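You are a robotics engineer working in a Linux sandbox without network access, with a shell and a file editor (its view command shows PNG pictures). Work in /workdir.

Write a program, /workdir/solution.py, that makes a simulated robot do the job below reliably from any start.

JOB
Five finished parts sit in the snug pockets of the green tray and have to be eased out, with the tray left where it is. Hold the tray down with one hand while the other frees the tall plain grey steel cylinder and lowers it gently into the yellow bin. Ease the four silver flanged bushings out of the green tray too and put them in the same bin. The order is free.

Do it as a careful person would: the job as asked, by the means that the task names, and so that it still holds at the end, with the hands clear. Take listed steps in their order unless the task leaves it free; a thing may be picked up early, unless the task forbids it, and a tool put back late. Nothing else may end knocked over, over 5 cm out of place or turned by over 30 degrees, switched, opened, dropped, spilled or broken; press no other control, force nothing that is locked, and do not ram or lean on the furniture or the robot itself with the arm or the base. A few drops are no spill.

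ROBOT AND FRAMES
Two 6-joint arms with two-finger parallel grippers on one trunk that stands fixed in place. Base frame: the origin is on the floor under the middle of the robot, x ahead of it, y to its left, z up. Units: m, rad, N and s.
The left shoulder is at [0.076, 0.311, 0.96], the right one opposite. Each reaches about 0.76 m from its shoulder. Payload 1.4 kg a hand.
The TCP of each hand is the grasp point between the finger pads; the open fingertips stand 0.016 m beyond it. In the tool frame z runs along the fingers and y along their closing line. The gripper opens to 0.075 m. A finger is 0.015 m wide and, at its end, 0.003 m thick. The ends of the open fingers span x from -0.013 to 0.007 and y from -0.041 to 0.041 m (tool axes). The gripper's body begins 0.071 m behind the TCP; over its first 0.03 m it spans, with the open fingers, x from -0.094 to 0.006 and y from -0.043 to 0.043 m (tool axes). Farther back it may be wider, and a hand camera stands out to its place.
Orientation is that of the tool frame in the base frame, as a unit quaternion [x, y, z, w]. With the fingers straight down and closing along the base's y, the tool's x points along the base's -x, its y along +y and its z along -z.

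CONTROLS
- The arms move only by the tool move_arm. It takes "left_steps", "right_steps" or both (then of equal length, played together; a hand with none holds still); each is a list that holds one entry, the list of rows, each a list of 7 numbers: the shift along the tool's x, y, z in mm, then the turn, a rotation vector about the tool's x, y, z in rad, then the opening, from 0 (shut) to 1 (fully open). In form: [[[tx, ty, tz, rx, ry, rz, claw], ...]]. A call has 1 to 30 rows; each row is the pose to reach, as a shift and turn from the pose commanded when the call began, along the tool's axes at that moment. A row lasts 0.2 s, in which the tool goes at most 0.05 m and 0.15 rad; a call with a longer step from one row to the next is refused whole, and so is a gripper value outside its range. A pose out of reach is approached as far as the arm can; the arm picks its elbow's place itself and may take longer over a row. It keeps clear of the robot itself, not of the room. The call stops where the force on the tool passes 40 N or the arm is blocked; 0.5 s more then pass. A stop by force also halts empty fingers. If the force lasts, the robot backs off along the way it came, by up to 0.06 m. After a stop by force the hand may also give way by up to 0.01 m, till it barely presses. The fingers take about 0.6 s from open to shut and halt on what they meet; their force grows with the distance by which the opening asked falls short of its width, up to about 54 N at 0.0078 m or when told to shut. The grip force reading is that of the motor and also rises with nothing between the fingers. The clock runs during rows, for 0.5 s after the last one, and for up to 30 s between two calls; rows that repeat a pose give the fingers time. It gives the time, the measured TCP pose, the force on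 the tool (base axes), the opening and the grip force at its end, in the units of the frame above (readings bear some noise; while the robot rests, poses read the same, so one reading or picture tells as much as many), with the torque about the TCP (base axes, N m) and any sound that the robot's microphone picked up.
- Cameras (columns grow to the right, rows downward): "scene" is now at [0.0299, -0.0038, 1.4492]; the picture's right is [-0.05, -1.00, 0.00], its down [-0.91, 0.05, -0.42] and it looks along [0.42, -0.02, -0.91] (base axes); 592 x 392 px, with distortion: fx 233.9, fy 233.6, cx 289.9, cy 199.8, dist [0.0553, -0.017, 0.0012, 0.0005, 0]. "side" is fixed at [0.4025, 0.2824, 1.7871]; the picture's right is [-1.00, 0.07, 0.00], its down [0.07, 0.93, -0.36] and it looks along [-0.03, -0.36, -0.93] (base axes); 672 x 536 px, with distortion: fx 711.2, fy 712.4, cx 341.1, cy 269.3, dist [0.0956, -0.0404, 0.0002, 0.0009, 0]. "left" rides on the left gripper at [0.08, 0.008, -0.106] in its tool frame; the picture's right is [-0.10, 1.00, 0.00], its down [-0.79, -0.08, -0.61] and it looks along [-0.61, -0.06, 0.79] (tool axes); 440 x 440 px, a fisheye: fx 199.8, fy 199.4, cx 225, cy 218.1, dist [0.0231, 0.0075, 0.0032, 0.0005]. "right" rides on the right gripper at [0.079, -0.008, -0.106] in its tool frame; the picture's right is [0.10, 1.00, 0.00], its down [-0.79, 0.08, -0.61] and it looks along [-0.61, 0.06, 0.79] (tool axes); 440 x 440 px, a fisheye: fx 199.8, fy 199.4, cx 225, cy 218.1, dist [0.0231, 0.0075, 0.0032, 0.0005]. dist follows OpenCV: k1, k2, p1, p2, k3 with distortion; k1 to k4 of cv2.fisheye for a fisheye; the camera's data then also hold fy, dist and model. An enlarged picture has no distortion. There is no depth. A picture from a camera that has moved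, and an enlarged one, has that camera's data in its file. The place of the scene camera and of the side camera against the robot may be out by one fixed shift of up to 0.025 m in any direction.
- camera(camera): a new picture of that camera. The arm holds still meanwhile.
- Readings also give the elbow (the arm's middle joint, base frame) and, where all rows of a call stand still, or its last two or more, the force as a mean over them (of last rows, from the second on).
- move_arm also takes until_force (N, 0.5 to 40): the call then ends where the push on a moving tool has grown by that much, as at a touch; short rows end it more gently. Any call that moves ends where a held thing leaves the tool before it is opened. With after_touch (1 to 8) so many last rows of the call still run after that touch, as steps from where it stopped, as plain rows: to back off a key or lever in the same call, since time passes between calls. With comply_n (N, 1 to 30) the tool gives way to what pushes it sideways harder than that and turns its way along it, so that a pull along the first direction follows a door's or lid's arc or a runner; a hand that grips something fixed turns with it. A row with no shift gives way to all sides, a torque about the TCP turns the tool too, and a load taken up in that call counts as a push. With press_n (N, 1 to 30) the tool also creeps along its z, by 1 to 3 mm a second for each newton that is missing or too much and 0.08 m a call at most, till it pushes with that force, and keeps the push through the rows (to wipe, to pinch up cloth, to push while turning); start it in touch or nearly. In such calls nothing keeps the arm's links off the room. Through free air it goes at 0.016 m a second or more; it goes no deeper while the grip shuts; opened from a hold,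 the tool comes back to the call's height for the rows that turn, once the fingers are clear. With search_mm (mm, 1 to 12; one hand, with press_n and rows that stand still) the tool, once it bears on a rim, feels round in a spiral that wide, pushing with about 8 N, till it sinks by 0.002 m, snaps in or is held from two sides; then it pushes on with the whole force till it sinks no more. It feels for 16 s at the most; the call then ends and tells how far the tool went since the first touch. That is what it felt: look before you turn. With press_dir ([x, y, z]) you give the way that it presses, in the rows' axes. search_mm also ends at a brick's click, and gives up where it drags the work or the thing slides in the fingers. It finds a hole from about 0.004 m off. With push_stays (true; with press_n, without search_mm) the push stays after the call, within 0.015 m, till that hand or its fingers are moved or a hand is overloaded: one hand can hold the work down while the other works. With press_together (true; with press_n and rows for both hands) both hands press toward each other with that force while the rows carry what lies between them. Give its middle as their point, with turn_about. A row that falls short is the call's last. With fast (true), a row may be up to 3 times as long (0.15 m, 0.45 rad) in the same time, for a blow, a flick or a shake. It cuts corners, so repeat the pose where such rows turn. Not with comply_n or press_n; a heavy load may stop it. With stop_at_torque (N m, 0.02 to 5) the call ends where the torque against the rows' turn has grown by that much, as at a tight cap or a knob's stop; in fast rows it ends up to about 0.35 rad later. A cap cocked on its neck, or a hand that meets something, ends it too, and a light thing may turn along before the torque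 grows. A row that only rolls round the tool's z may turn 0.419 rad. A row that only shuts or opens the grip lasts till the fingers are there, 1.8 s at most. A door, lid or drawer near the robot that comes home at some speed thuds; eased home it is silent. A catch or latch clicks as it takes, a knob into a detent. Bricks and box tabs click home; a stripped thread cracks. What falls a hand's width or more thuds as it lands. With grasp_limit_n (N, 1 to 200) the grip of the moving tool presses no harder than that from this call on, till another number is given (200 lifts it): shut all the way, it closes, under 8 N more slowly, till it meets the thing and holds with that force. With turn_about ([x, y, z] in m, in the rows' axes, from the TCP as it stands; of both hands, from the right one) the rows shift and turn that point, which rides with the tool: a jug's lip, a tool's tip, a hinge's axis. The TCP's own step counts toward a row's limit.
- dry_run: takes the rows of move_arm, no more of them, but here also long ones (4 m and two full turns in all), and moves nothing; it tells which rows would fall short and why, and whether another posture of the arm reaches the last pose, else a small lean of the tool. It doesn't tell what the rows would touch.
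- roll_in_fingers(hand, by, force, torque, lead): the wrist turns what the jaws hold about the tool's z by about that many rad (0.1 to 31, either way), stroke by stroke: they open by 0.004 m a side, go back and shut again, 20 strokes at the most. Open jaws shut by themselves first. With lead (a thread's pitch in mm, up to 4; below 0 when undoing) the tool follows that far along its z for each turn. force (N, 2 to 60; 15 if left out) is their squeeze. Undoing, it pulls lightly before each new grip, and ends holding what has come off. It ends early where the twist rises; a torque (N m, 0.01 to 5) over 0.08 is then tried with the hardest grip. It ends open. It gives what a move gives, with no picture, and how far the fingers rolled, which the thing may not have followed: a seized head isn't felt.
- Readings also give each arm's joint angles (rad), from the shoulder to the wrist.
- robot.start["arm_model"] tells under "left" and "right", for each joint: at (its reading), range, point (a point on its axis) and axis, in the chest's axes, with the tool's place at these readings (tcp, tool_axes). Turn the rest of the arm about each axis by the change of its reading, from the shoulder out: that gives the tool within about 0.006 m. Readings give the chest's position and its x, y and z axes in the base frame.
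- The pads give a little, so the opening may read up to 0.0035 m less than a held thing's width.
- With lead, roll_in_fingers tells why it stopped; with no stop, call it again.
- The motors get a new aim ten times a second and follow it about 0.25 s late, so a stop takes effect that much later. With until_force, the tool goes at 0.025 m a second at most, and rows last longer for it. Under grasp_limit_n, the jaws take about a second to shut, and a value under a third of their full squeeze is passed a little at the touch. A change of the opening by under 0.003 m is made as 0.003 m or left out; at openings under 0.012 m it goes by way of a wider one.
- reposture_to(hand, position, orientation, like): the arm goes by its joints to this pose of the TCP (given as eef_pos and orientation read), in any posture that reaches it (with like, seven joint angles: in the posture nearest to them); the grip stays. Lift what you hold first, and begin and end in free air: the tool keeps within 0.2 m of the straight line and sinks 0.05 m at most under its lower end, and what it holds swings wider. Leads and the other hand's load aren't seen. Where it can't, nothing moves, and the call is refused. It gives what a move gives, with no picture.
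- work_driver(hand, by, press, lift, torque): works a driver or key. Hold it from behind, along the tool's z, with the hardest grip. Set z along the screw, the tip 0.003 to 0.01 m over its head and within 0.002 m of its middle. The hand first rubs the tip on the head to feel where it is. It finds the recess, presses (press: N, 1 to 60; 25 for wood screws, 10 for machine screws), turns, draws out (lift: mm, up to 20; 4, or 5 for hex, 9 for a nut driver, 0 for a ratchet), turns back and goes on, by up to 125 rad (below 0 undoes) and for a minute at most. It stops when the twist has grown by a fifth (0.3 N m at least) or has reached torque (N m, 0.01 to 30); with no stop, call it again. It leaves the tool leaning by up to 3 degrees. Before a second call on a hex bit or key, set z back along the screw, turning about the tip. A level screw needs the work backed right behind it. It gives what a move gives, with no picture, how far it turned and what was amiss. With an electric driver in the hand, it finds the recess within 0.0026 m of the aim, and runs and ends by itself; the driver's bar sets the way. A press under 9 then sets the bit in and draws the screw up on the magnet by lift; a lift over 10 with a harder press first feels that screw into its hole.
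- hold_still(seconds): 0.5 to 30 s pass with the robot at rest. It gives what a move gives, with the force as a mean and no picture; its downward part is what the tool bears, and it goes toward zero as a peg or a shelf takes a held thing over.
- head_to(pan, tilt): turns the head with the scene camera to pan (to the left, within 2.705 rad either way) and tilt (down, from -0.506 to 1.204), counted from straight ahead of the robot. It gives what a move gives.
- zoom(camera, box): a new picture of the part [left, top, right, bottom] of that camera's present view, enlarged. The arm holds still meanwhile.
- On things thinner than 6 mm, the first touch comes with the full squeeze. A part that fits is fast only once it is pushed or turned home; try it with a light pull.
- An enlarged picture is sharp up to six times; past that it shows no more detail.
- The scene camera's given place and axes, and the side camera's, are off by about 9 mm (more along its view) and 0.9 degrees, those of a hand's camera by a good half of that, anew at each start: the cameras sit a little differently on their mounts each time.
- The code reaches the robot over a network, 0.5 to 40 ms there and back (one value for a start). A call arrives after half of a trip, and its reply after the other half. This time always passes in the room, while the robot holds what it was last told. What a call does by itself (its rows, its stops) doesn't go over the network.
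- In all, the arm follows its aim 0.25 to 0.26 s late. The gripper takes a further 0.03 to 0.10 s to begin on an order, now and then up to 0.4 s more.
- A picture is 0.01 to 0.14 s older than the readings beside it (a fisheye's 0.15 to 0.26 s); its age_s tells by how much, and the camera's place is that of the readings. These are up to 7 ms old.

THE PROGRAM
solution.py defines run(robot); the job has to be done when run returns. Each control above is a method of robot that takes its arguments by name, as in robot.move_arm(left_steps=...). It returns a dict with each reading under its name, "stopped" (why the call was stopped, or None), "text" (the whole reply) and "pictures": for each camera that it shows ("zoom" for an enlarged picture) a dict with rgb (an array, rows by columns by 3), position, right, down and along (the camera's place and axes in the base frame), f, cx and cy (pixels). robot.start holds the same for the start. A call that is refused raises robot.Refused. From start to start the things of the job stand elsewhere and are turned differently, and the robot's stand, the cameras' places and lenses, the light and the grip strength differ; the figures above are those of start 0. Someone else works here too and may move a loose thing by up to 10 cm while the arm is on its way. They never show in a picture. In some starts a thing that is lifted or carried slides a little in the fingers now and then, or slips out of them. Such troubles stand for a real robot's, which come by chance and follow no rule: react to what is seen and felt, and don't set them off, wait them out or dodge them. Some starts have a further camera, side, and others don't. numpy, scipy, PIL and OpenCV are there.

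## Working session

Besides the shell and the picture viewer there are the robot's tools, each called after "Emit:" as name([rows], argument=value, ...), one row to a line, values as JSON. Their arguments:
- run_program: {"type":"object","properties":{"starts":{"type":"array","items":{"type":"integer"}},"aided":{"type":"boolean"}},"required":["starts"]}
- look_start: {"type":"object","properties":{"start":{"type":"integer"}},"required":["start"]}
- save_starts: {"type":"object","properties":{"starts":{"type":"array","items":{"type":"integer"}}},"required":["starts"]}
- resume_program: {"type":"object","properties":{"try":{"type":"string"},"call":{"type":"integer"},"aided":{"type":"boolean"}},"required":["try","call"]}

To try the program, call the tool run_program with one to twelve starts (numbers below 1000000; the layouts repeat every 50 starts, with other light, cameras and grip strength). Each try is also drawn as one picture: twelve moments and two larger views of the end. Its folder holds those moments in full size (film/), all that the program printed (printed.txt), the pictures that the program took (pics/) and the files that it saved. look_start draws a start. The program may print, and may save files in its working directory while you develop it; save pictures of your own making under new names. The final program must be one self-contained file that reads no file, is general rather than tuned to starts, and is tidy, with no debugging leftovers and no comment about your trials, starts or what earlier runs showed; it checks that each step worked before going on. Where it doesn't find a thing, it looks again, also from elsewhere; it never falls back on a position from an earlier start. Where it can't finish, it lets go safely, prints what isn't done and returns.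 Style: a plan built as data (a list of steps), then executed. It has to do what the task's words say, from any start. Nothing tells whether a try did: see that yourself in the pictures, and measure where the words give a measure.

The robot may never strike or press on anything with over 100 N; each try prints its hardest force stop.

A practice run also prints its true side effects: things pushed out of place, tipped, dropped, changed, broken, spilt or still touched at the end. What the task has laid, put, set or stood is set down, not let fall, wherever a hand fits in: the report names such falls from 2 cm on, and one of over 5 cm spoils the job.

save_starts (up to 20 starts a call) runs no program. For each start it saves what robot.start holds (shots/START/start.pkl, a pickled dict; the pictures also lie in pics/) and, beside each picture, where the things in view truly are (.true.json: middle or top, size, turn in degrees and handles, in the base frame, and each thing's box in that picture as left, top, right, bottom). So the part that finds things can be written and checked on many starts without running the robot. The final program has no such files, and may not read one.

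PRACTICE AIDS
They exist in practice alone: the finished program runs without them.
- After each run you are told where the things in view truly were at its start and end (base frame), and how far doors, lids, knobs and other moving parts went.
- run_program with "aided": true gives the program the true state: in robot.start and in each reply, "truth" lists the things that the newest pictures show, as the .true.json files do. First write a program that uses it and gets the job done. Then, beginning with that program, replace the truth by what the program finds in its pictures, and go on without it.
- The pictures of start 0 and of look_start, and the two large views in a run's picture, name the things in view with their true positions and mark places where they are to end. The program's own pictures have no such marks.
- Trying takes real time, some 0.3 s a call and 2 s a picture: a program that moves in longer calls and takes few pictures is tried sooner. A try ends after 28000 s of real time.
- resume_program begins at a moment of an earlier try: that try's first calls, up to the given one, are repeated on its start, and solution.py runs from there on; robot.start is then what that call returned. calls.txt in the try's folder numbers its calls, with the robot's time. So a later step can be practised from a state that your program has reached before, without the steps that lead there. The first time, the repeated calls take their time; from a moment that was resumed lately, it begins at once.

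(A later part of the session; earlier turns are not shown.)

```bash
cd /workdir/src; cat p1_geom.py p3_belief.py
```

```text
"""Eases the five parts out of the green tray and sets them down in the yellow bin.

One hand holds the tray down while the other lifts a part straight out of its pocket. A part
that no hand can take all the way is stood on the bench and taken on from there. The job is a
list of steps (see make_plan), which run() carries out.
"""
import contextlib
import functools
import itertools
import math
from collections import namedtuple
from dataclasses import dataclass

import cv2
import numpy as np
from numpy.linalg import inv, norm
from scipy.ndimage import gaussian_filter1d, maximum_filter1d
from scipy.optimize import least_squares
from scipy.sparse.csgraph import dijkstra
from scipy.spatial import ConvexHull
from scipy.spatial.distance import cdist
from scipy.spatial.transform import Rotation

# ------------------------------------------------------------------ the things (m, N)

BENCH_HEIGHT = 0.715                        # nominal; refined from the pictures
TRAY = np.array([0.205, 0.104, 0.016])      # its frame: x lengthwise, origin on the bench
BIN = np.array([0.150, 0.235, 0.125])       # its frame: the low wall is at -y
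PITCH, WALL, FLOOR = 0.0505, 0.003, 0.004
POCKETS = np.array([[(i - 1.5) * PITCH, (j - 0.5) * PITCH, FLOOR] for i in range(4) for j in range(2)])
BIN_RIM, BIN_FOOT, BIN_NOTCH = np.array([(75, 117.5, 125), (72.3, 115, 0), (63, -116.4, 69)]) / 1000   # a corner of each
BIN_WALLS = np.array([                      # opposite corners of the walls, the corner posts and the lip
    [(71, -117.5, 0), (75, 117.5, 125)], [(-75, -117.5, 0), (-71, 117.5, 125)],
    [(-75, 113, 0), (75, 117.5, 125)], [(-75, -117.5, 0), (75, -113, 68)],
    [(63, -117.5, 68), (75, -114, 125)], [(-75, -117.5, 68), (-63, -114, 125)],
    [(-71, 106, 119), (71, 113, 123)]]) / 1000

# A part as drums (radius, foot, top) about its axis, counted from its middle.
Kind = namedtuple("Kind", "name drums bore weight")
CYLINDER = Kind("steel cylinder", ((0.0225, -0.03, 0.03),), 0.0, 7.3)
BUSHING = Kind("flanged bushing", ((0.022, -0.013, -0.008), (0.01375, -0.008, 0.013)), 0.0085, 1.0)

# How a part is handled as it stands or lies. radius, height: of the room it takes; width: where
# it is gripped; tips: height of the fingertips over its foot; lean: the most at set-down.
Form = namedtuple("Form", "radius height width opening tips lean lying")
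UPRIGHT = {CYLINDER: Form(0.0225, 0.060, 0.045, 0.060, 0.030, 0.2, False),
           BUSHING: Form(0.022, 0.026, 0.0275, 0.037, 0.011, 0.72, False)}
LYING = {CYLINDER: Form(0.035, 0.045, 0.045, 0.056, 0.013, 0.2, True),
         BUSHING: Form(0.026, 0.042, 0.044, 0.053, 0.011, 0.72, True)}
FLANGE_UP = Form(0.022, 0.026, 0.044, 0.053, 0.013, 0.4, False)

# ------------------------------------------------------------------ geometry

UP = np.array([0.0, 0.0, 1.0])
DOWNWARD = np.diag([-1.0, 1.0, -1.0])


def unit(v):
    return v / np.maximum(norm(v, axis=-1, keepdims=True), 1e-12)


def vec(*columns):
    return np.stack(np.broadcast_arrays(*columns), -1).astype(float)


def lattice(*axes):
    return np.stack(np.meshgrid(*axes, indexing="ij"), -1).reshape(-1, len(axes))


def turn(v):
    """Rotation matrices of rotation vectors."""
    v = np.array(v, float)
    return Rotation.from_rotvec(v.reshape(-1, 3)).as_matrix().reshape(v.shape + (3,))


def frame(p=(0, 0, 0), rotation=np.eye(3)):
    out = np.zeros(np.broadcast_shapes(np.shape(p)[:-1], np.shape(rotation)[:-2]) + (4, 4))
    out[..., :3, :3], out[..., :3, 3], out[..., 3, 3] = rotation, p, 1
    return out


def nudge(x):
    """The frame of a shift and a rotation vector."""
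    return frame(x[:3], turn(x[3:]))


def offset(a, b):
    """Shift and rotation vector that lead from frame a to frame b, in the axes of a."""
    d = inv(a) @ b
    return np.r_[d[:3, 3], Rotation.from_matrix(d[:3, :3]).as_rotvec()]


def carry(pose, points):
    moved = np.asarray(points) @ np.swapaxes(pose[..., :3, :3], -1, -2)
    return moved + (pose[..., None, :3, 3] if pose.ndim > 2 else pose[:3, 3])


def raised(pose, height):
    return frame(vec(0, 0, height)) @ pose


def attitude(heading, tilt, roll=0.0):
    """Fingers down, then tilted so that they point toward the heading."""
    return turn(vec(0, 0, heading)) @ turn(vec(0, -tilt, 0)) @ DOWNWARD @ turn(vec(0, 0, roll))


Solid = namedtuple("Solid", "pose half rounding margin")


def block(pose, low, high, margin=0.0, rounding=0.0):
    """An upright box between two corners; with rounding alone, a cylinder."""
    low, high = np.array(low, float), np.array(high, float)
    return Solid(pose @ frame((low + high) / 2), np.abs(high - low) / 2, rounding, margin)


def distance(solid, points):
    d = np.abs(carry(inv(solid.pose), points)) - solid.half
    x, y, z = d[..., 0], d[..., 1], d[..., 2]
    r = np.hypot(np.maximum(x, 0), np.maximum(y, 0)) + np.minimum(np.maximum(x, y), 0) - solid.rounding
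    return np.hypot(np.maximum(r, 0), np.maximum(z, 0)) + np.minimum(np.maximum(r, z), 0) - solid.margin


# ------------------------------------------------------------------ the arms

SIDE = {"left": 1, "right": -1}
OTHER = {"left": "right", "right": "left"}
UPPER_ARM, FOREARM, BEND, WRIST = 0.264, 0.2522, 0.2402, 0.074
WRIST_TO_TCP = np.array([0.044, 0.0, 0.1663])
JOINT_LOW = np.array([-1.7, -0.9, BEND + 0.33, -1.46, -1.3, -1.95])
JOINT_HIGH = np.array([1.7, 1.95, 2.9, 1.46, 1.3, 1.95])
STIFFNESS = np.array([80.0, 80, 80, 10, 10, 10])                   # N m / rad
STICTION = np.array([0.004, 0.011, 0.007, 0.004, 0.004, 0.005])    # rad
LOAD_FRICTION = np.array([0.0, 0.12, 0.06, 0.0, 0.0, 0.0])         # as a share of the load
EASY_LEAD, MOST_LEAD = 0.05, 0.086                                 # m by which a command may lead the tool
FULL_OPENING = 0.075
FINGERTIP = np.array([0.004, 0.0, 0.016])
PINCH = np.array([-0.001, 0.0, 0.007])

# Balls that cover a finger (y counted from its pad) and the rest of the hand: x, y, z, radius in mm.
FINGER_BALLS = np.array([
    (4, 1, 13, 3), (-6, 1, 9, 3), (2, 2, 2, 5), (-13, 2, 0, 4), (0, 3, -12, 7), (-21, 3, -12, 7),
    (-2, 6, -28, 10), (-21, 5, -28, 10), (-42, 5, -33, 9), (-5, 10, -52, 15), (-30, 10, -52, 15),
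    (-55, 10, -52, 15), (-80, 10, -52, 15)]) / 1000
HAND_BALLS = np.array(
    [(x, y, -72, 16) for x in (-8, -44, -80) for y in (-30, 30)]
    + [(-44, 0, z, 32) for z in (-100, -135, -170)]
    + [(-82, 0, -88, 18), (10, 2, -113, 11), (35, 4, -113, 11), (58, 6, -113, 11), (80, 8, -114, 15)]) / 1000


def arm_base(hand):
    return np.array([0.06, 0.3 * SIDE[hand], 0.96])


def chain(hand, q):
    """Tool pose, joint pivots and joint axes for the joint angles q."""
    out, across = vec(np.cos(q[..., 0]), np.sin(q[..., 0]), 0), vec(-np.sin(q[..., 0]), np.cos(q[..., 0]), 0)
    shoulder, elbow, pitch, swing, roll = (q[..., i, None] for i in range(1, 6))

    def toward(angle):
        return out * np.sin(angle) + UP * np.cos(angle)

    last = shoulder + elbow + pitch
    links = [0 * out, 0.02 * out, UPPER_ARM * toward(shoulder), FOREARM * toward(shoulder + elbow - BEND),
             WRIST * toward(last), 0 * out]
    pivots = arm_base(hand) + np.cumsum(np.stack(links, -2), -2)
    hinge = toward(last - np.pi / 2)
    z = toward(last) * np.cos(swing) + across * np.sin(swing)
    x = np.cross(hinge, z) * np.sin(roll) - hinge * np.cos(roll)
    axes = np.stack([x, np.cross(z, x), z], -1)
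    pose = frame(pivots[..., 5, :] + axes @ WRIST_TO_TCP, axes)
    return pose, pivots, np.stack([UP + 0 * out, across, across, across, hinge, z], -2)


def angles(hand, pose):
    """Joint angles for a tool pose; the elbow comes out straight where it is out of reach."""
    x, y, z = (pose[..., :3, i] for i in range(3))
    wrist = pose[..., :3, 3] - pose[..., :3, :3] @ WRIST_TO_TCP - arm_base(hand)
    pan = np.arctan2(wrist[..., 1], wrist[..., 0])
    out, across = vec(np.cos(pan), np.sin(pan), 0), vec(-np.sin(pan), np.cos(pan), 0)
    swing = np.arcsin(np.clip((z * across).sum(-1), -1, 1))
    lean = np.arctan2((z * out).sum(-1), -z[..., 2])
    r = (wrist * out).sum(-1) - WRIST * np.sin(lean) - 0.02
    h = wrist[..., 2] + WRIST * np.cos(lean)
    bend = np.arccos(np.clip((r * r + h * h - UPPER_ARM ** 2 - FOREARM ** 2) / (2 * UPPER_ARM * FOREARM), -1, 1))
    shoulder = np.arctan2(r, h) - np.arctan2(FOREARM * np.sin(bend), UPPER_ARM + FOREARM * np.cos(bend))
    hinge = out * np.cos(lean)[..., None] + UP * np.sin(lean)[..., None]
    roll = np.arctan2((y * hinge).sum(-1), -(x * hinge).sum(-1))
    return vec(pan, shoulder, bend + BEND, np.pi - shoulder - bend - BEND - lean, swing, roll)


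def in_range(q):
    return ((q > JOINT_LOW) & (q < JOINT_HIGH)).all(-1)


def compliance(hand, q):
    """How far each joint, and how far the fingers, give way to a weight of 1 N at the fingers."""
    pose, pivots, axes = chain(hand, q)
    sweeps = np.cross(axes, carry(pose, [PINCH]) - pivots)
    give = -sweeps[..., 2] / STIFFNESS
    return give, norm((sweeps * give[..., None]).sum(-2), axis=-1)


def friction(sag):
    """How far the command must lead each joint, beyond its sag, before it moves."""
    return STICTION + LOAD_FRICTION * np.abs(sag)


def resting_aim(hand, q, load):
    """The command that keeps the joints at q under a load; at arm's length, their friction bears some of it."""
    give, lead = compliance(hand, q)
    sag = give * load
    return q - sag + friction(sag) * np.clip(sag / 0.01, -1, 1) * np.clip((abs(load) * lead - EASY_LEAD) / 0.018, 0, 1)


def arm_balls(hand, q, gap):
    """Centres and radii of balls that cover the arm, for each row of joint angles."""
    pose, pivots, axes = chain(hand, q)
    finger = FINGER_BALLS + [0, gap / 2, 0, 0]
    tool = np.vstack([finger, finger * [1, -1, 1, 1], HAND_BALLS * [1, SIDE[hand], 1, 1]])
    shoulder, elbow, pitch, wrist = (pivots[:, i] for i in range(1, 5))
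    links = [(wrist + axes[:, 4] * 0.062, 0.045), (pitch + axes[:, 4] * 0.04, 0.05)]
    links += [(pitch + (elbow - pitch) * t, 0.05) for t in (0, 0.25, 0.5, 0.75, 1)]
    hump = np.cross(unit(pitch - elbow), axes[:, 1])
    links += [(pitch + (elbow - pitch + 0.06 * hump) * t, 0.05) for t in (0.45, 0.75)]
    links += [(shoulder + (elbow - shoulder) * t, 0.055) for t in (0.35, 0.7)]
    centres = np.concatenate([carry(pose, tool[:, :3]), np.stack([c for c, _ in links], 1)], 1)
    return centres, np.r_[tool[:, 3], [r for _, r in links]]


# ------------------------------------------------------------------ what the robot believes

@dataclass(eq=False)
class Part:
    kind: Kind
    on: str               # "tray", "bin", "bench", or the hand that holds it
    middle: np.ndarray    # in the frame of that, like the axis
    axis: np.ndarray
    seated: bool = True   # it has not left its pocket
    lost: bool = False    # it is not known to be where it last was

    def footing(self):
        """The form in which it rests, and the frame under it."""
        rise = self.axis[2]
        if abs(rise) > 0.64:
            form, up = FLANGE_UP if rise < 0 and self.kind is BUSHING else UPRIGHT[self.kind], self.axis * np.sign(rise)
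            return form, frame(self.middle - up * form.height / 2, turn(unit(np.cross(UP, up)) * np.arccos(min(up[2], 1))))
        radius, low, high = self.kind.drums[0]
        up = unit(UP - rise * self.axis)
        axes = np.stack([self.axis, np.cross(up, self.axis), up], -1)
        return LYING[self.kind], frame(self.middle + self.axis * (low + high) / 2 - up * radius, axes)


class Belief:
    """One Kalman filter over the places of tray, bin and bench and the errors of arms and head."""

    ARM = [0.015] * 3 + [0.03] * 3 + [0.003] * 3      # joint offsets and a shift
    SPREAD = {"left": ARM, "right": ARM, "scene": [0.018] * 3 + [0.015] * 3,
              "tray": [0.3, 0.3, 1.0], "bin": [0.3, 0.3, 1.0], "bench": [0.005]}

    def __init__(self):
        ends = np.cumsum([len(s) for s in self.SPREAD.values()])
        self.slot = {name: slice(end - len(s), end) for (name, s), end in zip(self.SPREAD.items(), ends)}
        self.state, self.cover, self.moved = np.zeros(ends[-1]), None, set()
        self.doubt_all()

    def of(self, name, state=None):
        return (self.state if state is None else state)[self.slot[name]]

    def thing(self, name, state=None):
        x, y, yaw = (0, 0, 0) if name == "bench" else self.of(name, state)
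        return frame([x, y, BENCH_HEIGHT + self.of("bench", state)[0]], turn([0, 0, yaw]))

    def tool(self, hand, q, state=None):
        error = self.of(hand, state)
        return frame(error[6:]) @ chain(hand, q + error[:6])[0]

    def joints(self, hand, pose):
        error = self.of(hand)
        return angles(hand, frame(-error[6:]) @ pose) - error[:6]

    def balls(self, hand, q, gap):
        error = self.of(hand)
        centres, radii = arm_balls(hand, np.atleast_2d(q) + error[:6], gap)
        return centres + error[6:], radii

    def camera(self, picture, state=None):
        if picture.camera == "scene":
            return picture.pose @ nudge(self.of("scene", state))
        return self.tool(picture.camera, picture.joints, state) @ picture.mount

    def doubt(self, name, spread):
        self.cover[self.slot[name], self.slot[name]] += np.diag(np.square(spread))

    def doubt_all(self):
        self.cover = np.diag(np.concatenate(list(self.SPREAD.values())) ** 2)

    def put(self, name, pose):
        """Forgets where a thing was and starts afresh from this pose."""
        self.of(name)[:] = pose[0, 3], pose[1, 3], np.arctan2(pose[1, 0], pose[0, 0])
        self.doubt(name, self.SPREAD[name])

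    def learn(self, picture, name, sighting, gate=np.inf):
        """Takes in a thing's pose in a camera's frame, unless it is more surprising than the gate."""
        def miss(state):
            return offset(sighting.pose, inv(self.camera(picture, state)) @ self.thing(name, state))

        state = self.state
        for _ in range(2):
            here = miss(state)
            slope = np.array([miss(state + step) - here for step in np.eye(len(state)) * 1e-5]).T / 1e-5
            news = slope @ (state - self.state) - here
            weight = inv(slope @ self.cover @ slope.T + sighting.cover)
            gain = self.cover @ slope.T @ weight
            state = self.state + gain @ news
        if news @ weight @ news > gate:
            return False
        cover = self.cover - gain @ slope @ self.cover
        self.state, self.cover = state, (cover + cover.T) / 2
        return True

    def learn_moved(self, picture, name, sighting):
        """Takes in a sighting of a thing at a new place, provided that it stands on the bench there."""
        state, cover = self.state.copy(), self.cover.copy()
        self.put(name, self.camera(picture) @ sighting.pose)
        if self.learn(picture, name, sighting, gate=40):
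            self.moved.add(name)
            return True
        self.state, self.cover = state, cover
        return False


@dataclass
class Arm:
    joints: np.ndarray = None    # as read
    gap: float = FULL_OPENING    # as read
    aim: np.ndarray = None       # the pose last commanded
    opening: float = FULL_OPENING
    mount: np.ndarray = None     # the camera in the tool's frame
    load: float = 0.0            # downward force on the fingers; below zero while they press
    part: Part = None
    grip: "Stance" = None        # in which it took that part
    stance: "Stance" = None      # where it last came down, till it has risen again
```

```bash
cd /workdir/src; cat p2_vision.py
```

```text
# ------------------------------------------------------------------ seeing

Sighting = namedtuple("Sighting", "pose cover matched share")
Hunch = namedtuple("Hunch", "score middle axis")
LIKELY, AGREED = 0.4, 0.34   # the scores from which a hunch is taken for a part, in one view and in several


def ramp(value, low, high):
    return np.clip((value - low) / (high - low), 0, 1)


def sample(image, pixels):
    flat = np.float32(pixels).reshape(len(pixels), -1, 2)
    values = cv2.remap(image, flat[..., 0], flat[..., 1], cv2.INTER_LINEAR, borderMode=cv2.BORDER_REPLICATE)
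    return values.reshape(pixels.shape[:-1] + image.shape[2:])


def along_lines(lines, step):
    """Evenly spread points on line segments, and the direction at each."""
    points, directions = [], []
    for a, b in np.array(lines, float):
        count = max(1, round(norm(b - a) / step))
        points += [a + (b - a) * (i + 0.5) / count for i in range(count)]
        directions += [unit(b - a)] * count
    return np.array(points), np.array(directions)


def behind(points, balls):
    """Whether points are hidden from the origin by any of these balls (x, y, z, radius)."""
    return (unit(points) @ balls[:, :3].T > np.sqrt(np.abs(balls ** 2 @ [1, 1, 1, -1]))).any(-1)


def carry_balls(pose, balls):
    return np.c_[carry(pose, balls[:, :3]), balls[:, 3]]


class Picture:
    """A picture with its lens. Its methods take points in the camera's frame."""

    def __init__(self, camera, data):
        self.camera, self.data = camera, data
        self.rgb = np.float32(data["rgb"])
        axes = Rotation.from_matrix(np.array([data["right"], data["down"], data["along"]]).T)
        self.pose = frame(data["position"], axes.as_matrix())
        self.joints = self.mount = self.gap = None
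        self.screens = np.zeros((0, 4))   # balls round the robot and the parts
        self.cargo = np.zeros((0, 4))     # those round the parts, in the tray's frame

    def shade(self):
        return np.log(self.rgb + 12)

    def brightness(self):
        return np.log(self.rgb @ np.float32([0.3, 0.5, 0.2]) + 15)

    def glitter(self):
        return cv2.morphologyEx(cv2.GaussianBlur(self.brightness, (0, 0), 1.0), cv2.MORPH_GRADIENT, np.ones((5, 5)))

    def green(self):
        r, g, b = cv2.split(cv2.GaussianBlur(self.rgb, (0, 0), 1.0))
        return ramp((g - np.maximum(r, b)) / (g + 20), 0.04, 0.1)

    def yellow(self):
        r, g, b = cv2.split(cv2.GaussianBlur(self.rgb, (0, 0), 1.0))
        return ramp((np.minimum(r, g) - b) / (np.maximum(r, g) + 20), 0.19, 0.27)

    def features(self):
        """The direction of edges, as a vector of twice their angle, and where tray or bin show."""
        dx, dy = (cv2.Sobel(cv2.GaussianBlur(self.shade, (0, 0), 0.7), -1, *order) / 8 for order in ((1, 0), (0, 1)))
        edges = vec((dx * dx - dy * dy).sum(2), 2 * (dx * dy).sum(2)) / ((dx * dx + dy * dy).sum(2, keepdims=True) + 0.004)
        vivid = ramp(self.rgb[..., 1] - self.rgb[..., 2], 55, 80)   # steel that mirrors the bin is duller
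        return np.float32(np.dstack([cv2.GaussianBlur(edges, (0, 0), 0.7), np.maximum(self.green, self.yellow * vivid)]))

    def pixels(self, points):
        x, y, z = points[..., 0], points[..., 1], points[..., 2]
        if self.data.get("model") == "fisheye":
            r = np.maximum(np.hypot(x, y), 1e-9)
            angle = np.arctan2(r, z)
            scale = angle * np.polyval([*self.data["dist"][::-1], 1], angle * angle) / r
            x, y = x * scale, y * scale
        else:
            x, y = x / np.maximum(z, 1e-3), y / np.maximum(z, 1e-3)
            if self.data.get("model") == "radial":
                k1, k2, p1, p2, k3 = self.data["dist"]
                r2 = np.minimum(x * x + y * y, 3)
                scale = 1 + r2 * (k1 + r2 * (k2 + r2 * k3))
                x, y = (x * scale + 2 * p1 * x * y + p2 * (r2 + 2 * x * x),
                        y * scale + p1 * (r2 + 2 * y * y) + 2 * p2 * x * y)
        return vec(self.data["f"] * x + self.data["cx"], self.data.get("fy", self.data["f"]) * y + self.data["cy"])

    def covers(self, pixels):
        """Whether pixels lie well within the picture's frame and a fisheye's circle."""
        circle = 1.145 * self.data["f"] if self.data.get("model") == "fisheye" else np.inf
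        framed = ((pixels > 3) & (pixels < np.array(self.rgb.shape[1::-1]) - 4)).all(-1)
        return framed & (norm(pixels - [self.data["cx"], self.data["cy"]], axis=-1) < circle)

    def shows(self, points):
        """Whether points are in the picture and not behind the robot or a part."""
        return self.covers(self.pixels(points)) & (unit(points)[..., 2] > 0.42) & ~behind(points, self.screens)

    def crossings(self, pose, points, directions):
        """Pixels of points on a thing's edges, and the direction across each edge."""
        pixels = self.pixels(carry(pose, points))
        along = unit(self.pixels(carry(pose, points + 1e-3 * directions)) - pixels)
        return pixels, along[..., ::-1] * [1, -1]


Edges = namedtuple("Edges", "picture points targets normals weights shown")


def fit_edges(pose, find_edges, spans, leeway, blur=0.4):
    """Moves a pose until its edges lie on those that find_edges(pose, span) finds, in ever narrower spans."""
    def misses(x):
        return np.concatenate([((e.picture.pixels(carry(pose @ nudge(x), e.points)) - e.targets) * e.normals).sum(1)
                               for e in edges])

    def penalties(x):
        miss = misses(x) / max(blur, span * 0.15)
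        return np.r_[0.4 * weights * np.sign(miss) * np.sqrt(np.log1p(miss * miss)), x / leeway]

    x = np.zeros(6)
    for span in spans:
        edges = find_edges(pose @ nudge(x), span)
        weights = np.concatenate([e.weights for e in edges])
        fit = least_squares(penalties, x, x_scale=[0.001] * 3 + [0.01] * 3, max_nfev=20)
        x = fit.x
    matched = ((weights > 0.3) & (np.abs(misses(x)) < 2.25 * blur)).sum()
    visible = sum(e.shown.sum() for e in edges)
    cover = inv(fit.jac[:-6].T @ fit.jac[:-6] + 25 * np.eye(6)) + np.diag(np.square([0.0003] * 3 + [0.002] * 3))
    return Sighting(pose @ nudge(x), cover, matched, matched / max(visible, 1))


TRAY_RIDGES = along_lines(
    [[(i * PITCH, j * PITCH + d, TRAY[2]) for d in (-0.021, 0.021)] for i in range(-2, 3) for j in (-0.5, 0.5)]
    + [[((i + 0.5) * PITCH + d, j * PITCH, TRAY[2]) for d in (-0.021, 0.021)] for i in range(-2, 2) for j in (-1, 0, 1)],
    0.0047)


def corners(corner):
    return [np.multiply(corner, (x, y, 1)) for x, y in ((1, -1), (1, 1), (-1, 1), (-1, -1))]


def loop(points):
    return [*itertools.pairwise(points + points[:1])]


TOP, BASE = corners(TRAY * [0.5, 0.5, 1]), corners(TRAY * [0.5, 0.5, 0])
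TRAY_FACES = ConvexHull(TOP + BASE).equations
TRAY_EDGES = along_lines([*loop(TOP), *loop(BASE), *zip(TOP, BASE)], 0.006)
RIM, FOOT = corners(BIN_RIM), corners(BIN_FOOT)
NOTCH = [(-BIN_NOTCH[0], *RIM[0][1:]), BIN_NOTCH * (-1, 1, 1), BIN_NOTCH, (BIN_NOTCH[0], *RIM[0][1:])]
BIN_FACES = ConvexHull(RIM + FOOT).equations
BIN_EDGES = along_lines([*itertools.pairwise(RIM + NOTCH), *loop(FOOT),
                         *(np.stack([RIM, FOOT], 1) * (0.988, 0.992, 1))], 0.007)


def pierce(faces, eye, through):
    """Where sight lines enter and leave a convex hull, in shares of the way to these points."""
    slopes = (through - eye) @ faces[:, :3].T + 1e-12
    shares = -(eye @ faces[:, :3].T + faces[:, 3]) / slopes
    return np.where(slopes < 0, shares, 0).max(1), np.where(slopes > 0, shares, np.inf).min(1)


def hits_tray(eye, through):
    """Whether sight lines, given in the tray's frame, meet it."""
    return np.less(*pierce(TRAY_FACES, eye, through))


def hits_bin(eye, through, beyond=True):
    """Whether sight lines, given in the bin's frame, meet its walls or its floor before, or also beyond, these points."""
    def open_at(share):
        x, y, z = (eye + share[:, None] * (through - eye)).T
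        in_notch = (y < 0) & (np.abs(x) < BIN_NOTCH[0]) & (z > BIN_NOTCH[2])
        return (share <= 0) | (share > (np.inf if beyond else 0.97)) | (z > BIN[2] - 1e-6) | in_notch

    enter, leave = pierce(BIN_FACES, eye, through)
    return (enter < leave) & ~(open_at(enter) & open_at(leave))


def outline(edges, hits, pose):
    """Points and directions of the edges that bound a thing in a view, and a step of 1 mm outward at each."""
    points, directions = edges
    eye = inv(pose)[:3, 3]
    aside = 0.001 * unit(np.cross(points - eye, directions))
    outward = 1.0 * hits(eye, points - 2 * aside) - hits(eye, points + 2 * aside)
    rim = np.flatnonzero(outward) if outward.any() else [0]
    return points[rim], directions[rim], aside[rim] * outward[rim, None]


def outline_edges(picture, pose, span, colour, bounds):
    """The border of a colour, sought within span mm of an outline."""
    points, directions, aside = bounds
    pixels, normals = picture.crossings(pose, points, directions)
    per_mm = ((picture.pixels(carry(pose, points + aside)) - pixels) * normals).sum(1)[:, None]
    normals = normals * np.sign(per_mm)
    steps = np.linspace(-1, 1, 61) * np.maximum(span * np.abs(per_mm), 2)

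    def read(image, shift):
        return sample(image, pixels[:, None] + (steps + shift)[..., None] * normals[:, None])

    contrast = norm(read(picture.rgb, -0.8) - read(picture.rgb, 0.8), axis=-1)
    response = contrast * (read(colour, -2.5) - read(colour, 3.5))
    return strongest(picture, pose, points, pixels, normals, steps, (response - 5) / 25)


def bin_edges(picture, pose, span):
    return outline_edges(picture, pose, span, picture.yellow, outline(BIN_EDGES, hits_bin, pose))


def bin_missing(picture, pose):
    """Whether the colours on both sides of its outline show that the bin is not at this pose."""
    points, _, aside = outline(BIN_EDGES, hits_bin, pose)
    probes = np.vstack([points - 15 * aside, points + 15 * aside])
    shown = picture.shows(carry(pose, probes))
    wrong = (sample(picture.yellow, picture.pixels(carry(pose, probes))) > 0.5) != hits_bin(inv(pose)[:3, 3], probes)
    return (wrong & shown).sum() > 12 + 0.25 * shown.sum()


def tray_edges(picture, pose, span):
    """The bright tops of the tray's walls, sought within span mm of the pose; in wide spans, its outline too."""
    points, directions = TRAY_RIDGES
    pixels, normals = picture.crossings(pose, points, directions)
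    beside = picture.pixels(carry(pose, points + 1e-3 * directions[:, [1, 0, 2]]))
    per_mm = np.abs(((beside - pixels) * normals).sum(1))[:, None]
    steps = np.linspace(-1, 1, 41) * np.maximum(span * per_mm, 1.5)

    def read(image, shift=0.0):
        return sample(image, pixels[:, None] + (steps + shift)[..., None] * normals[:, None])

    top = (read(picture.brightness, 0.75 * per_mm) + read(picture.brightness, -0.75 * per_mm)) / 2
    flanks = [(top - read(picture.brightness, side * np.maximum(1.5 * per_mm + 1.3, 2))).clip(0) for side in (1, -1)]
    response = np.sqrt(flanks[0] * flanks[1]) * read(picture.green)
    uncovered = (sample(picture.yellow, pixels) < 0.5) & ~behind(carry(pose, points), carry_balls(pose, picture.cargo))
    edges = strongest(picture, pose, points, pixels, normals, steps, (response - 0.04) / 0.12, uncovered)
    if span > 4:
        edges += outline_edges(picture, pose, span, picture.green, outline(TRAY_EDGES, hits_tray, pose))
    return edges


def strongest(picture, pose, points, pixels, normals, steps, response, uncovered=True):
    best, rows, shown = response.argmax(1), np.arange(len(points)), picture.shows(carry(pose, points)) & uncovered
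    targets = pixels + normals * steps[rows, best, None]
    weights = response[rows, best].clip(0, 1) * (best % (steps.shape[1] - 1) > 0) * shown * picture.covers(targets)
    return [Edges(picture, points, targets, normals, weights, shown)]


Look = namedtuple("Look", "extent level colour hits edges spans blur")
LOOKS = {"tray": Look(0.15, 0.012, "green", hits_tray, tray_edges, (14, 10, 7, 5, 3, 2), 0.45),
         "bin": Look(0.23, 0.06, "yellow", hits_bin, bin_edges, (30, 18, 10, 6, 4), 0.7)}


def guesses(picture, name, pose, reach, turns, count):
    """Poses within reach of this one, shifted and turned on the bench, whose silhouette has the thing's colour."""
    look, cell = LOOKS[name], 0.004
    half = int(look.extent / cell)
    own, wide = (np.arange(-n, n + 1) * cell for n in (half, half + int(reach / cell)))
    ground = carry(pose, lattice(wide, wide, [look.level])).reshape(len(wide), -1, 3)
    evidence = np.float32((2 * sample(getattr(picture, look.colour), picture.pixels(ground)) - 0.7) * picture.shows(ground))
    scores = []
    for angle in turns:
        inside = look.hits(inv(pose)[:3, 3] @ turn(UP * angle), lattice(own, own, [look.level]) @ turn(UP * angle))
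        outside = cell * cv2.distanceTransform(np.uint8(~inside).reshape(len(own), -1), cv2.DIST_L2, 5)
        template = np.interp(outside, [0, 0.014, 0.025, 0.035], [1, -1, -1, 0])
        scores.append(cv2.matchTemplate(evidence, np.float32(template), cv2.TM_CCORR))
    scores, found = np.ravel(scores), []
    places = lattice(turns, wide[half:-half], wide[half:-half])
    for _ in range(count):
        angle, x, y = place = places[scores.argmax()]
        scores[norm((places - place) * [0.06, 1, 1], axis=1) < 0.018] = -np.inf
        found.append(pose @ frame([x, y, 0], turn(UP * angle)))
    return found


def sight(picture, name, poses, least=45, share=0.6, play=0.002):
    """The best fit of the tray or the bin from one of these poses; None if too few edges match or leave more play."""
    look, leeway = LOOKS[name], np.array([0.03, 0.03, 0.015, 0.05, 0.05, 0.2])
    fits = [fit_edges(pose, functools.partial(look.edges, picture), look.spans, leeway, look.blur) for pose in poses]
    best = max(fits, key=lambda fit: fit.matched * fit.share)
    pinned = np.linalg.eigvalsh(inv(best.cover)[:2, :2])[0] > play ** -2
    return best if pinned and best.matched >= least and best.share >= share else None


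def disc(radius):
    points = lattice(*[np.linspace(-radius, radius, 13)] * 2, [0])
    return points[norm(points, axis=1) <= radius]


def bare(picture, patches):
    """Which of these patches of the bench show nothing but bench, tray or bin."""
    brightness, green, yellow = (sample(image, picture.pixels(patches)) for image in (picture.brightness, picture.green, picture.yellow))
    unknown = green + yellow < 0.3
    odd = unknown & (np.abs(brightness - np.median(brightness[unknown])) > 0.55)
    return (odd | ~picture.shows(patches)).mean(1) < 0.04


def pocket_contents(views):
    """The pocket of the cylinder and those of the bushings, from (picture, tray pose) pairs."""
    def average(image, points, hidden_by=None):
        values = []
        for picture, pose in views:
            seen = carry(pose, points)
            clear = picture.shows(seen)
            if hidden_by is not None:
                axis = carry(pose, hidden_by + vec(0, 0, np.linspace(0.015, tall.height, 5)))
                clear &= norm(np.cross(unit(seen)[:, None], axis), axis=-1).min(1) > tall.radius
            values += list(sample(getattr(picture, image), picture.pixels(seen))[clear])
        return np.mean(values) if len(values) > 20 else 1.0

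    tall = UPRIGHT[CYLINDER]
    column = np.vstack([disc(0.014) + UP * z for z in (0.01, 0.025, tall.height)])
    cylinder = min(POCKETS, key=lambda p: average("green", p + column) + average("glitter", p + column))
    return cylinder, [p for p in POCKETS if average("green", p + disc(0.017) + UP * 0.008, cylinder) < 0.5]


@functools.cache
def part_edges(kind):
    """Points and directions of a part's edges, then of its skin, and their weights as seen from each elevation over x."""
    def ring(radius, z):
        around = np.linspace(0, 2 * np.pi, int(8 + radius / 0.001))
        return [*itertools.pairwise(vec(radius * np.cos(around), radius * np.sin(around), z))] if radius else []

    (widest, foot, _), top = kind.drums[0], kind.drums[-1][2]
    lines, skin = ring(widest, foot) + ring(kind.bore, foot) + ring(kind.bore, top), ring(widest - 0.004, foot)[::3]
    for radius, low, high in kind.drums:
        lines += ring(radius, high) + [[(0, y, low), (0, y, high)] for y in (-radius, radius)]
        skin += ring(radius - 0.003, high)[::3] + [[(radius, 0, low), (radius, 0, high)]]
    points, directions = along_lines(lines + skin, 0.004)
    on_edge = np.arange(len(points)) < len(along_lines(lines, 0.004)[0])
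    elevation = np.radians(np.arange(-90, 91, 5))[:, None, None]
    rays = points + vec(np.cos(elevation), 0, np.sin(elevation)) * np.arange(0.001, 0.04, 0.001)[:, None, None]
    seen = ~np.any([(norm(rays[..., :2], axis=-1) < radius - 2e-4) & (np.abs(rays[..., 2] - (low + high) / 2) < (high - low) / 2 - 1e-5)
                    for radius, low, high in kind.drums], axis=(0, 2))
    weights = vec(seen & on_edge, seen & on_edge, seen & ~on_edge)
    return points, directions, weights / weights.sum(1, keepdims=True)


def part_template(picture, kind, middles, axes):
    """Pixels of a part at each of these poses, and the features that speak for it there."""
    points, directions, weights = part_edges(kind)
    toward_eye = unit(-middles)
    aside = unit(np.cross(axes, toward_eye))
    pixels, normals = picture.crossings(frame(middles, np.stack([np.cross(aside, axes), aside, axes], -1)), points, directions)
    elevation = np.degrees(np.arcsin((axes * toward_eye).sum(1).clip(-1, 1)))
    weights = weights[np.round(elevation / 5 + 18).astype(int)]
    x, y = normals[..., 0], normals[..., 1]
    edges = vec(x * x - y * y, 2 * x * y, 0)
    grain = (edges * weights).sum(1, keepdims=True)   # what any set of parallel lines would match
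    return pixels, ((edges - grain) / np.sqrt(1 - (grain ** 2).sum(2, keepdims=True)) - 0.4 * UP) * weights


def likeness(views, kind, middles, axes):
    """How well a part at each of these poses fits the (picture, camera pose) pairs."""
    total = 0
    for picture, camera in views:
        pixels, wanted = part_template(picture, kind, carry(inv(camera), middles), axes @ camera[:3, :3])
        total = total + (sample(picture.features, pixels) * wanted).sum((1, 2))
    return total / len(views)


def part_hunches(view, kind, middles, count, alike=-1.0):
    """The likeliest poses at these middles in one view; two at one spot differ in their axes by more than alike, a cosine."""
    picture, camera = view
    z, around = np.linspace(1, -1, 160), 2.39996 * np.arange(160)
    axes = vec(np.sqrt(1 - z * z) * np.cos(around), np.sqrt(1 - z * z) * np.sin(around), z)[:80 * len(kind.drums)]
    centre = carry(inv(camera), middles.mean(0))
    pixels, wanted = part_template(picture, kind, centre, axes @ camera[:3, :3])
    steps = np.round(pixels - picture.pixels(centre)).astype(int)
    reach, places, scores = np.abs(steps).max(), picture.pixels(carry(inv(camera), middles)), []
    features = np.pad(picture.features, [(reach, reach), (reach, reach), (0, 0)])
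    for (columns, rows), values in zip(np.swapaxes(steps, 1, 2) + reach, wanted):
        template = np.zeros((2 * reach + 1, 2 * reach + 1, 3), np.float32)
        np.add.at(template, (rows, columns), values)
        scores.append(sample(cv2.dilate(cv2.matchTemplate(features, template, cv2.TM_CCORR), np.ones((3, 3))), places))
    scores, found = np.array(scores), []
    for _ in range(count):
        axis, middle = np.unravel_index(scores.argmax(), scores.shape)
        scores[np.ix_(axes @ axes[axis] >= alike, norm(middles - middles[middle], axis=1) < 0.012)] = -np.inf
        found.append(refine_part([view], kind, middles[middle], axes[axis], 0.002 * np.eye(3), 0.2))
    return found


def refine_part(views, kind, middle, axis, shift, sway):
    """The best fit near a pose; the rows of shift, and sway, set the first steps."""
    dice = np.random.default_rng(0)
    middles, axes = np.array([middle]), np.array([axis])
    for scale in np.geomspace(1, 0.04, 12):
        parents = dice.integers(len(middles), size=400)
        middles = np.vstack([middles, middles[parents] + scale * dice.normal(size=(400, len(shift))) @ shift])
        axes = np.vstack([axes, unit(axes[parents] + scale * sway * dice.normal(size=(400, 3)))])
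        scores = likeness(views, kind, middles, axes)
        keep = np.argsort(-scores)[:20]
        middles, axes = middles[keep], axes[keep]
    return Hunch(scores.max(), middles[0], axes[0])


def places_round(spot, half):
    return spot + lattice(*[np.arange(-half, half, 0.002)] * 2, [0])


def agreed_hunch(views, kind, spot):
    """The pose near a spot that fits several views best."""
    fits = []
    for view in views:
        shifts = np.vstack([0.002 * np.eye(3), 0.01 * unit(spot - view[1][:3, 3])])
        fits += [refine_part(views, kind, hunch.middle, hunch.axis, shifts, 0.15)
                 for hunch in part_hunches(view, kind, places_round(spot, 0.03), 4, alike=0.8)]
    return max(fits, key=lambda hunch: hunch.score)


def finger_edges(hand, gap):
    """Edges of the fingers that the hand's own camera sees, in the tool's frame."""
    finger = [[(7, 2.45, 15), (7, 7.4, -12.5)], [(7, 7.4, -12.5), (7, 21.45, -46)], [(-8.1, 0.1, 12), (-17.9, 0.1, 0)],
              [(-17.9, 0.1, 0), (-40.1, 1.6, -25)]] + [[(6, 0.2, 16), (6, 1.4, 16)]] * 3
    rack = [[(7, -30, -64), (7, -14, -64)], [(7, -35, -66), (7, -35, -72)]]
    return along_lines(np.vstack([(np.array(lines) / 1000 + [0, gap / 2, 0]) * [1, side, 1]
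                                  for side, lines in ((SIDE[hand], finger + rack), (-SIDE[hand], finger))]), 0.003)


def camera_mount(pictures, nominal):
    """Where a hand's camera truly sits in the tool's frame, from its pictures of the open fingers."""
    points, directions = finger_edges(pictures[0].camera, pictures[0].gap)
    points, directions = carry(inv(nominal), points), directions @ nominal[:3, :3]

    def contrast(picture, pose, steps):
        pixels, normals = picture.crossings(pose, points, directions)
        sides = [sum(sample(picture.shade, (pixels + k * normals[:, ::-1] * [1, -1])[:, None]
                            + (steps + side)[:, None] * normals[:, None]) for k in (-1.5, 0, 1.5)) for side in (-0.8, 0.8)]
        step = norm(sides[0] - sides[1], axis=-1) / 3
        return pixels, normals, step / (step + 0.25)

    def find_edges(pose, span):
        steps, found = np.linspace(-0.6, 0.6, 41) * span, []
        for picture in pictures:
            pixels, normals, response = contrast(picture, pose, steps)
            found += strongest(picture, pose, points, pixels, normals, np.tile(steps, (len(points), 1)), response)
        return found

    shifts, score = lattice(range(-14, 15), range(-14, 15), range(-30, 31, 2)) / 1000, 0
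    steps = np.arange(-70, 70.1, 0.5)
    for picture in pictures:
        pixels, normals, response = (a[::2] for a in contrast(picture, frame(), steps))
        response = gaussian_filter1d(maximum_filter1d(response, 5), 2)
        across = ((picture.pixels(points[::2] + shifts[:, None]) - pixels) * normals).sum(-1)
        score = score + response[np.arange(len(pixels)), np.searchsorted(steps[:-1], across - 0.25)].mean(1)
    fits = [fit_edges(frame(shifts[score.argmax()] + UP * depth), find_edges, (6.5, 4, 2.5), np.array([1] * 3 + [0.015] * 3))
            for depth in (0, -0.003, 0.003)]
    return nominal @ inv(max(fits, key=lambda fit: fit.matched).pose)
```

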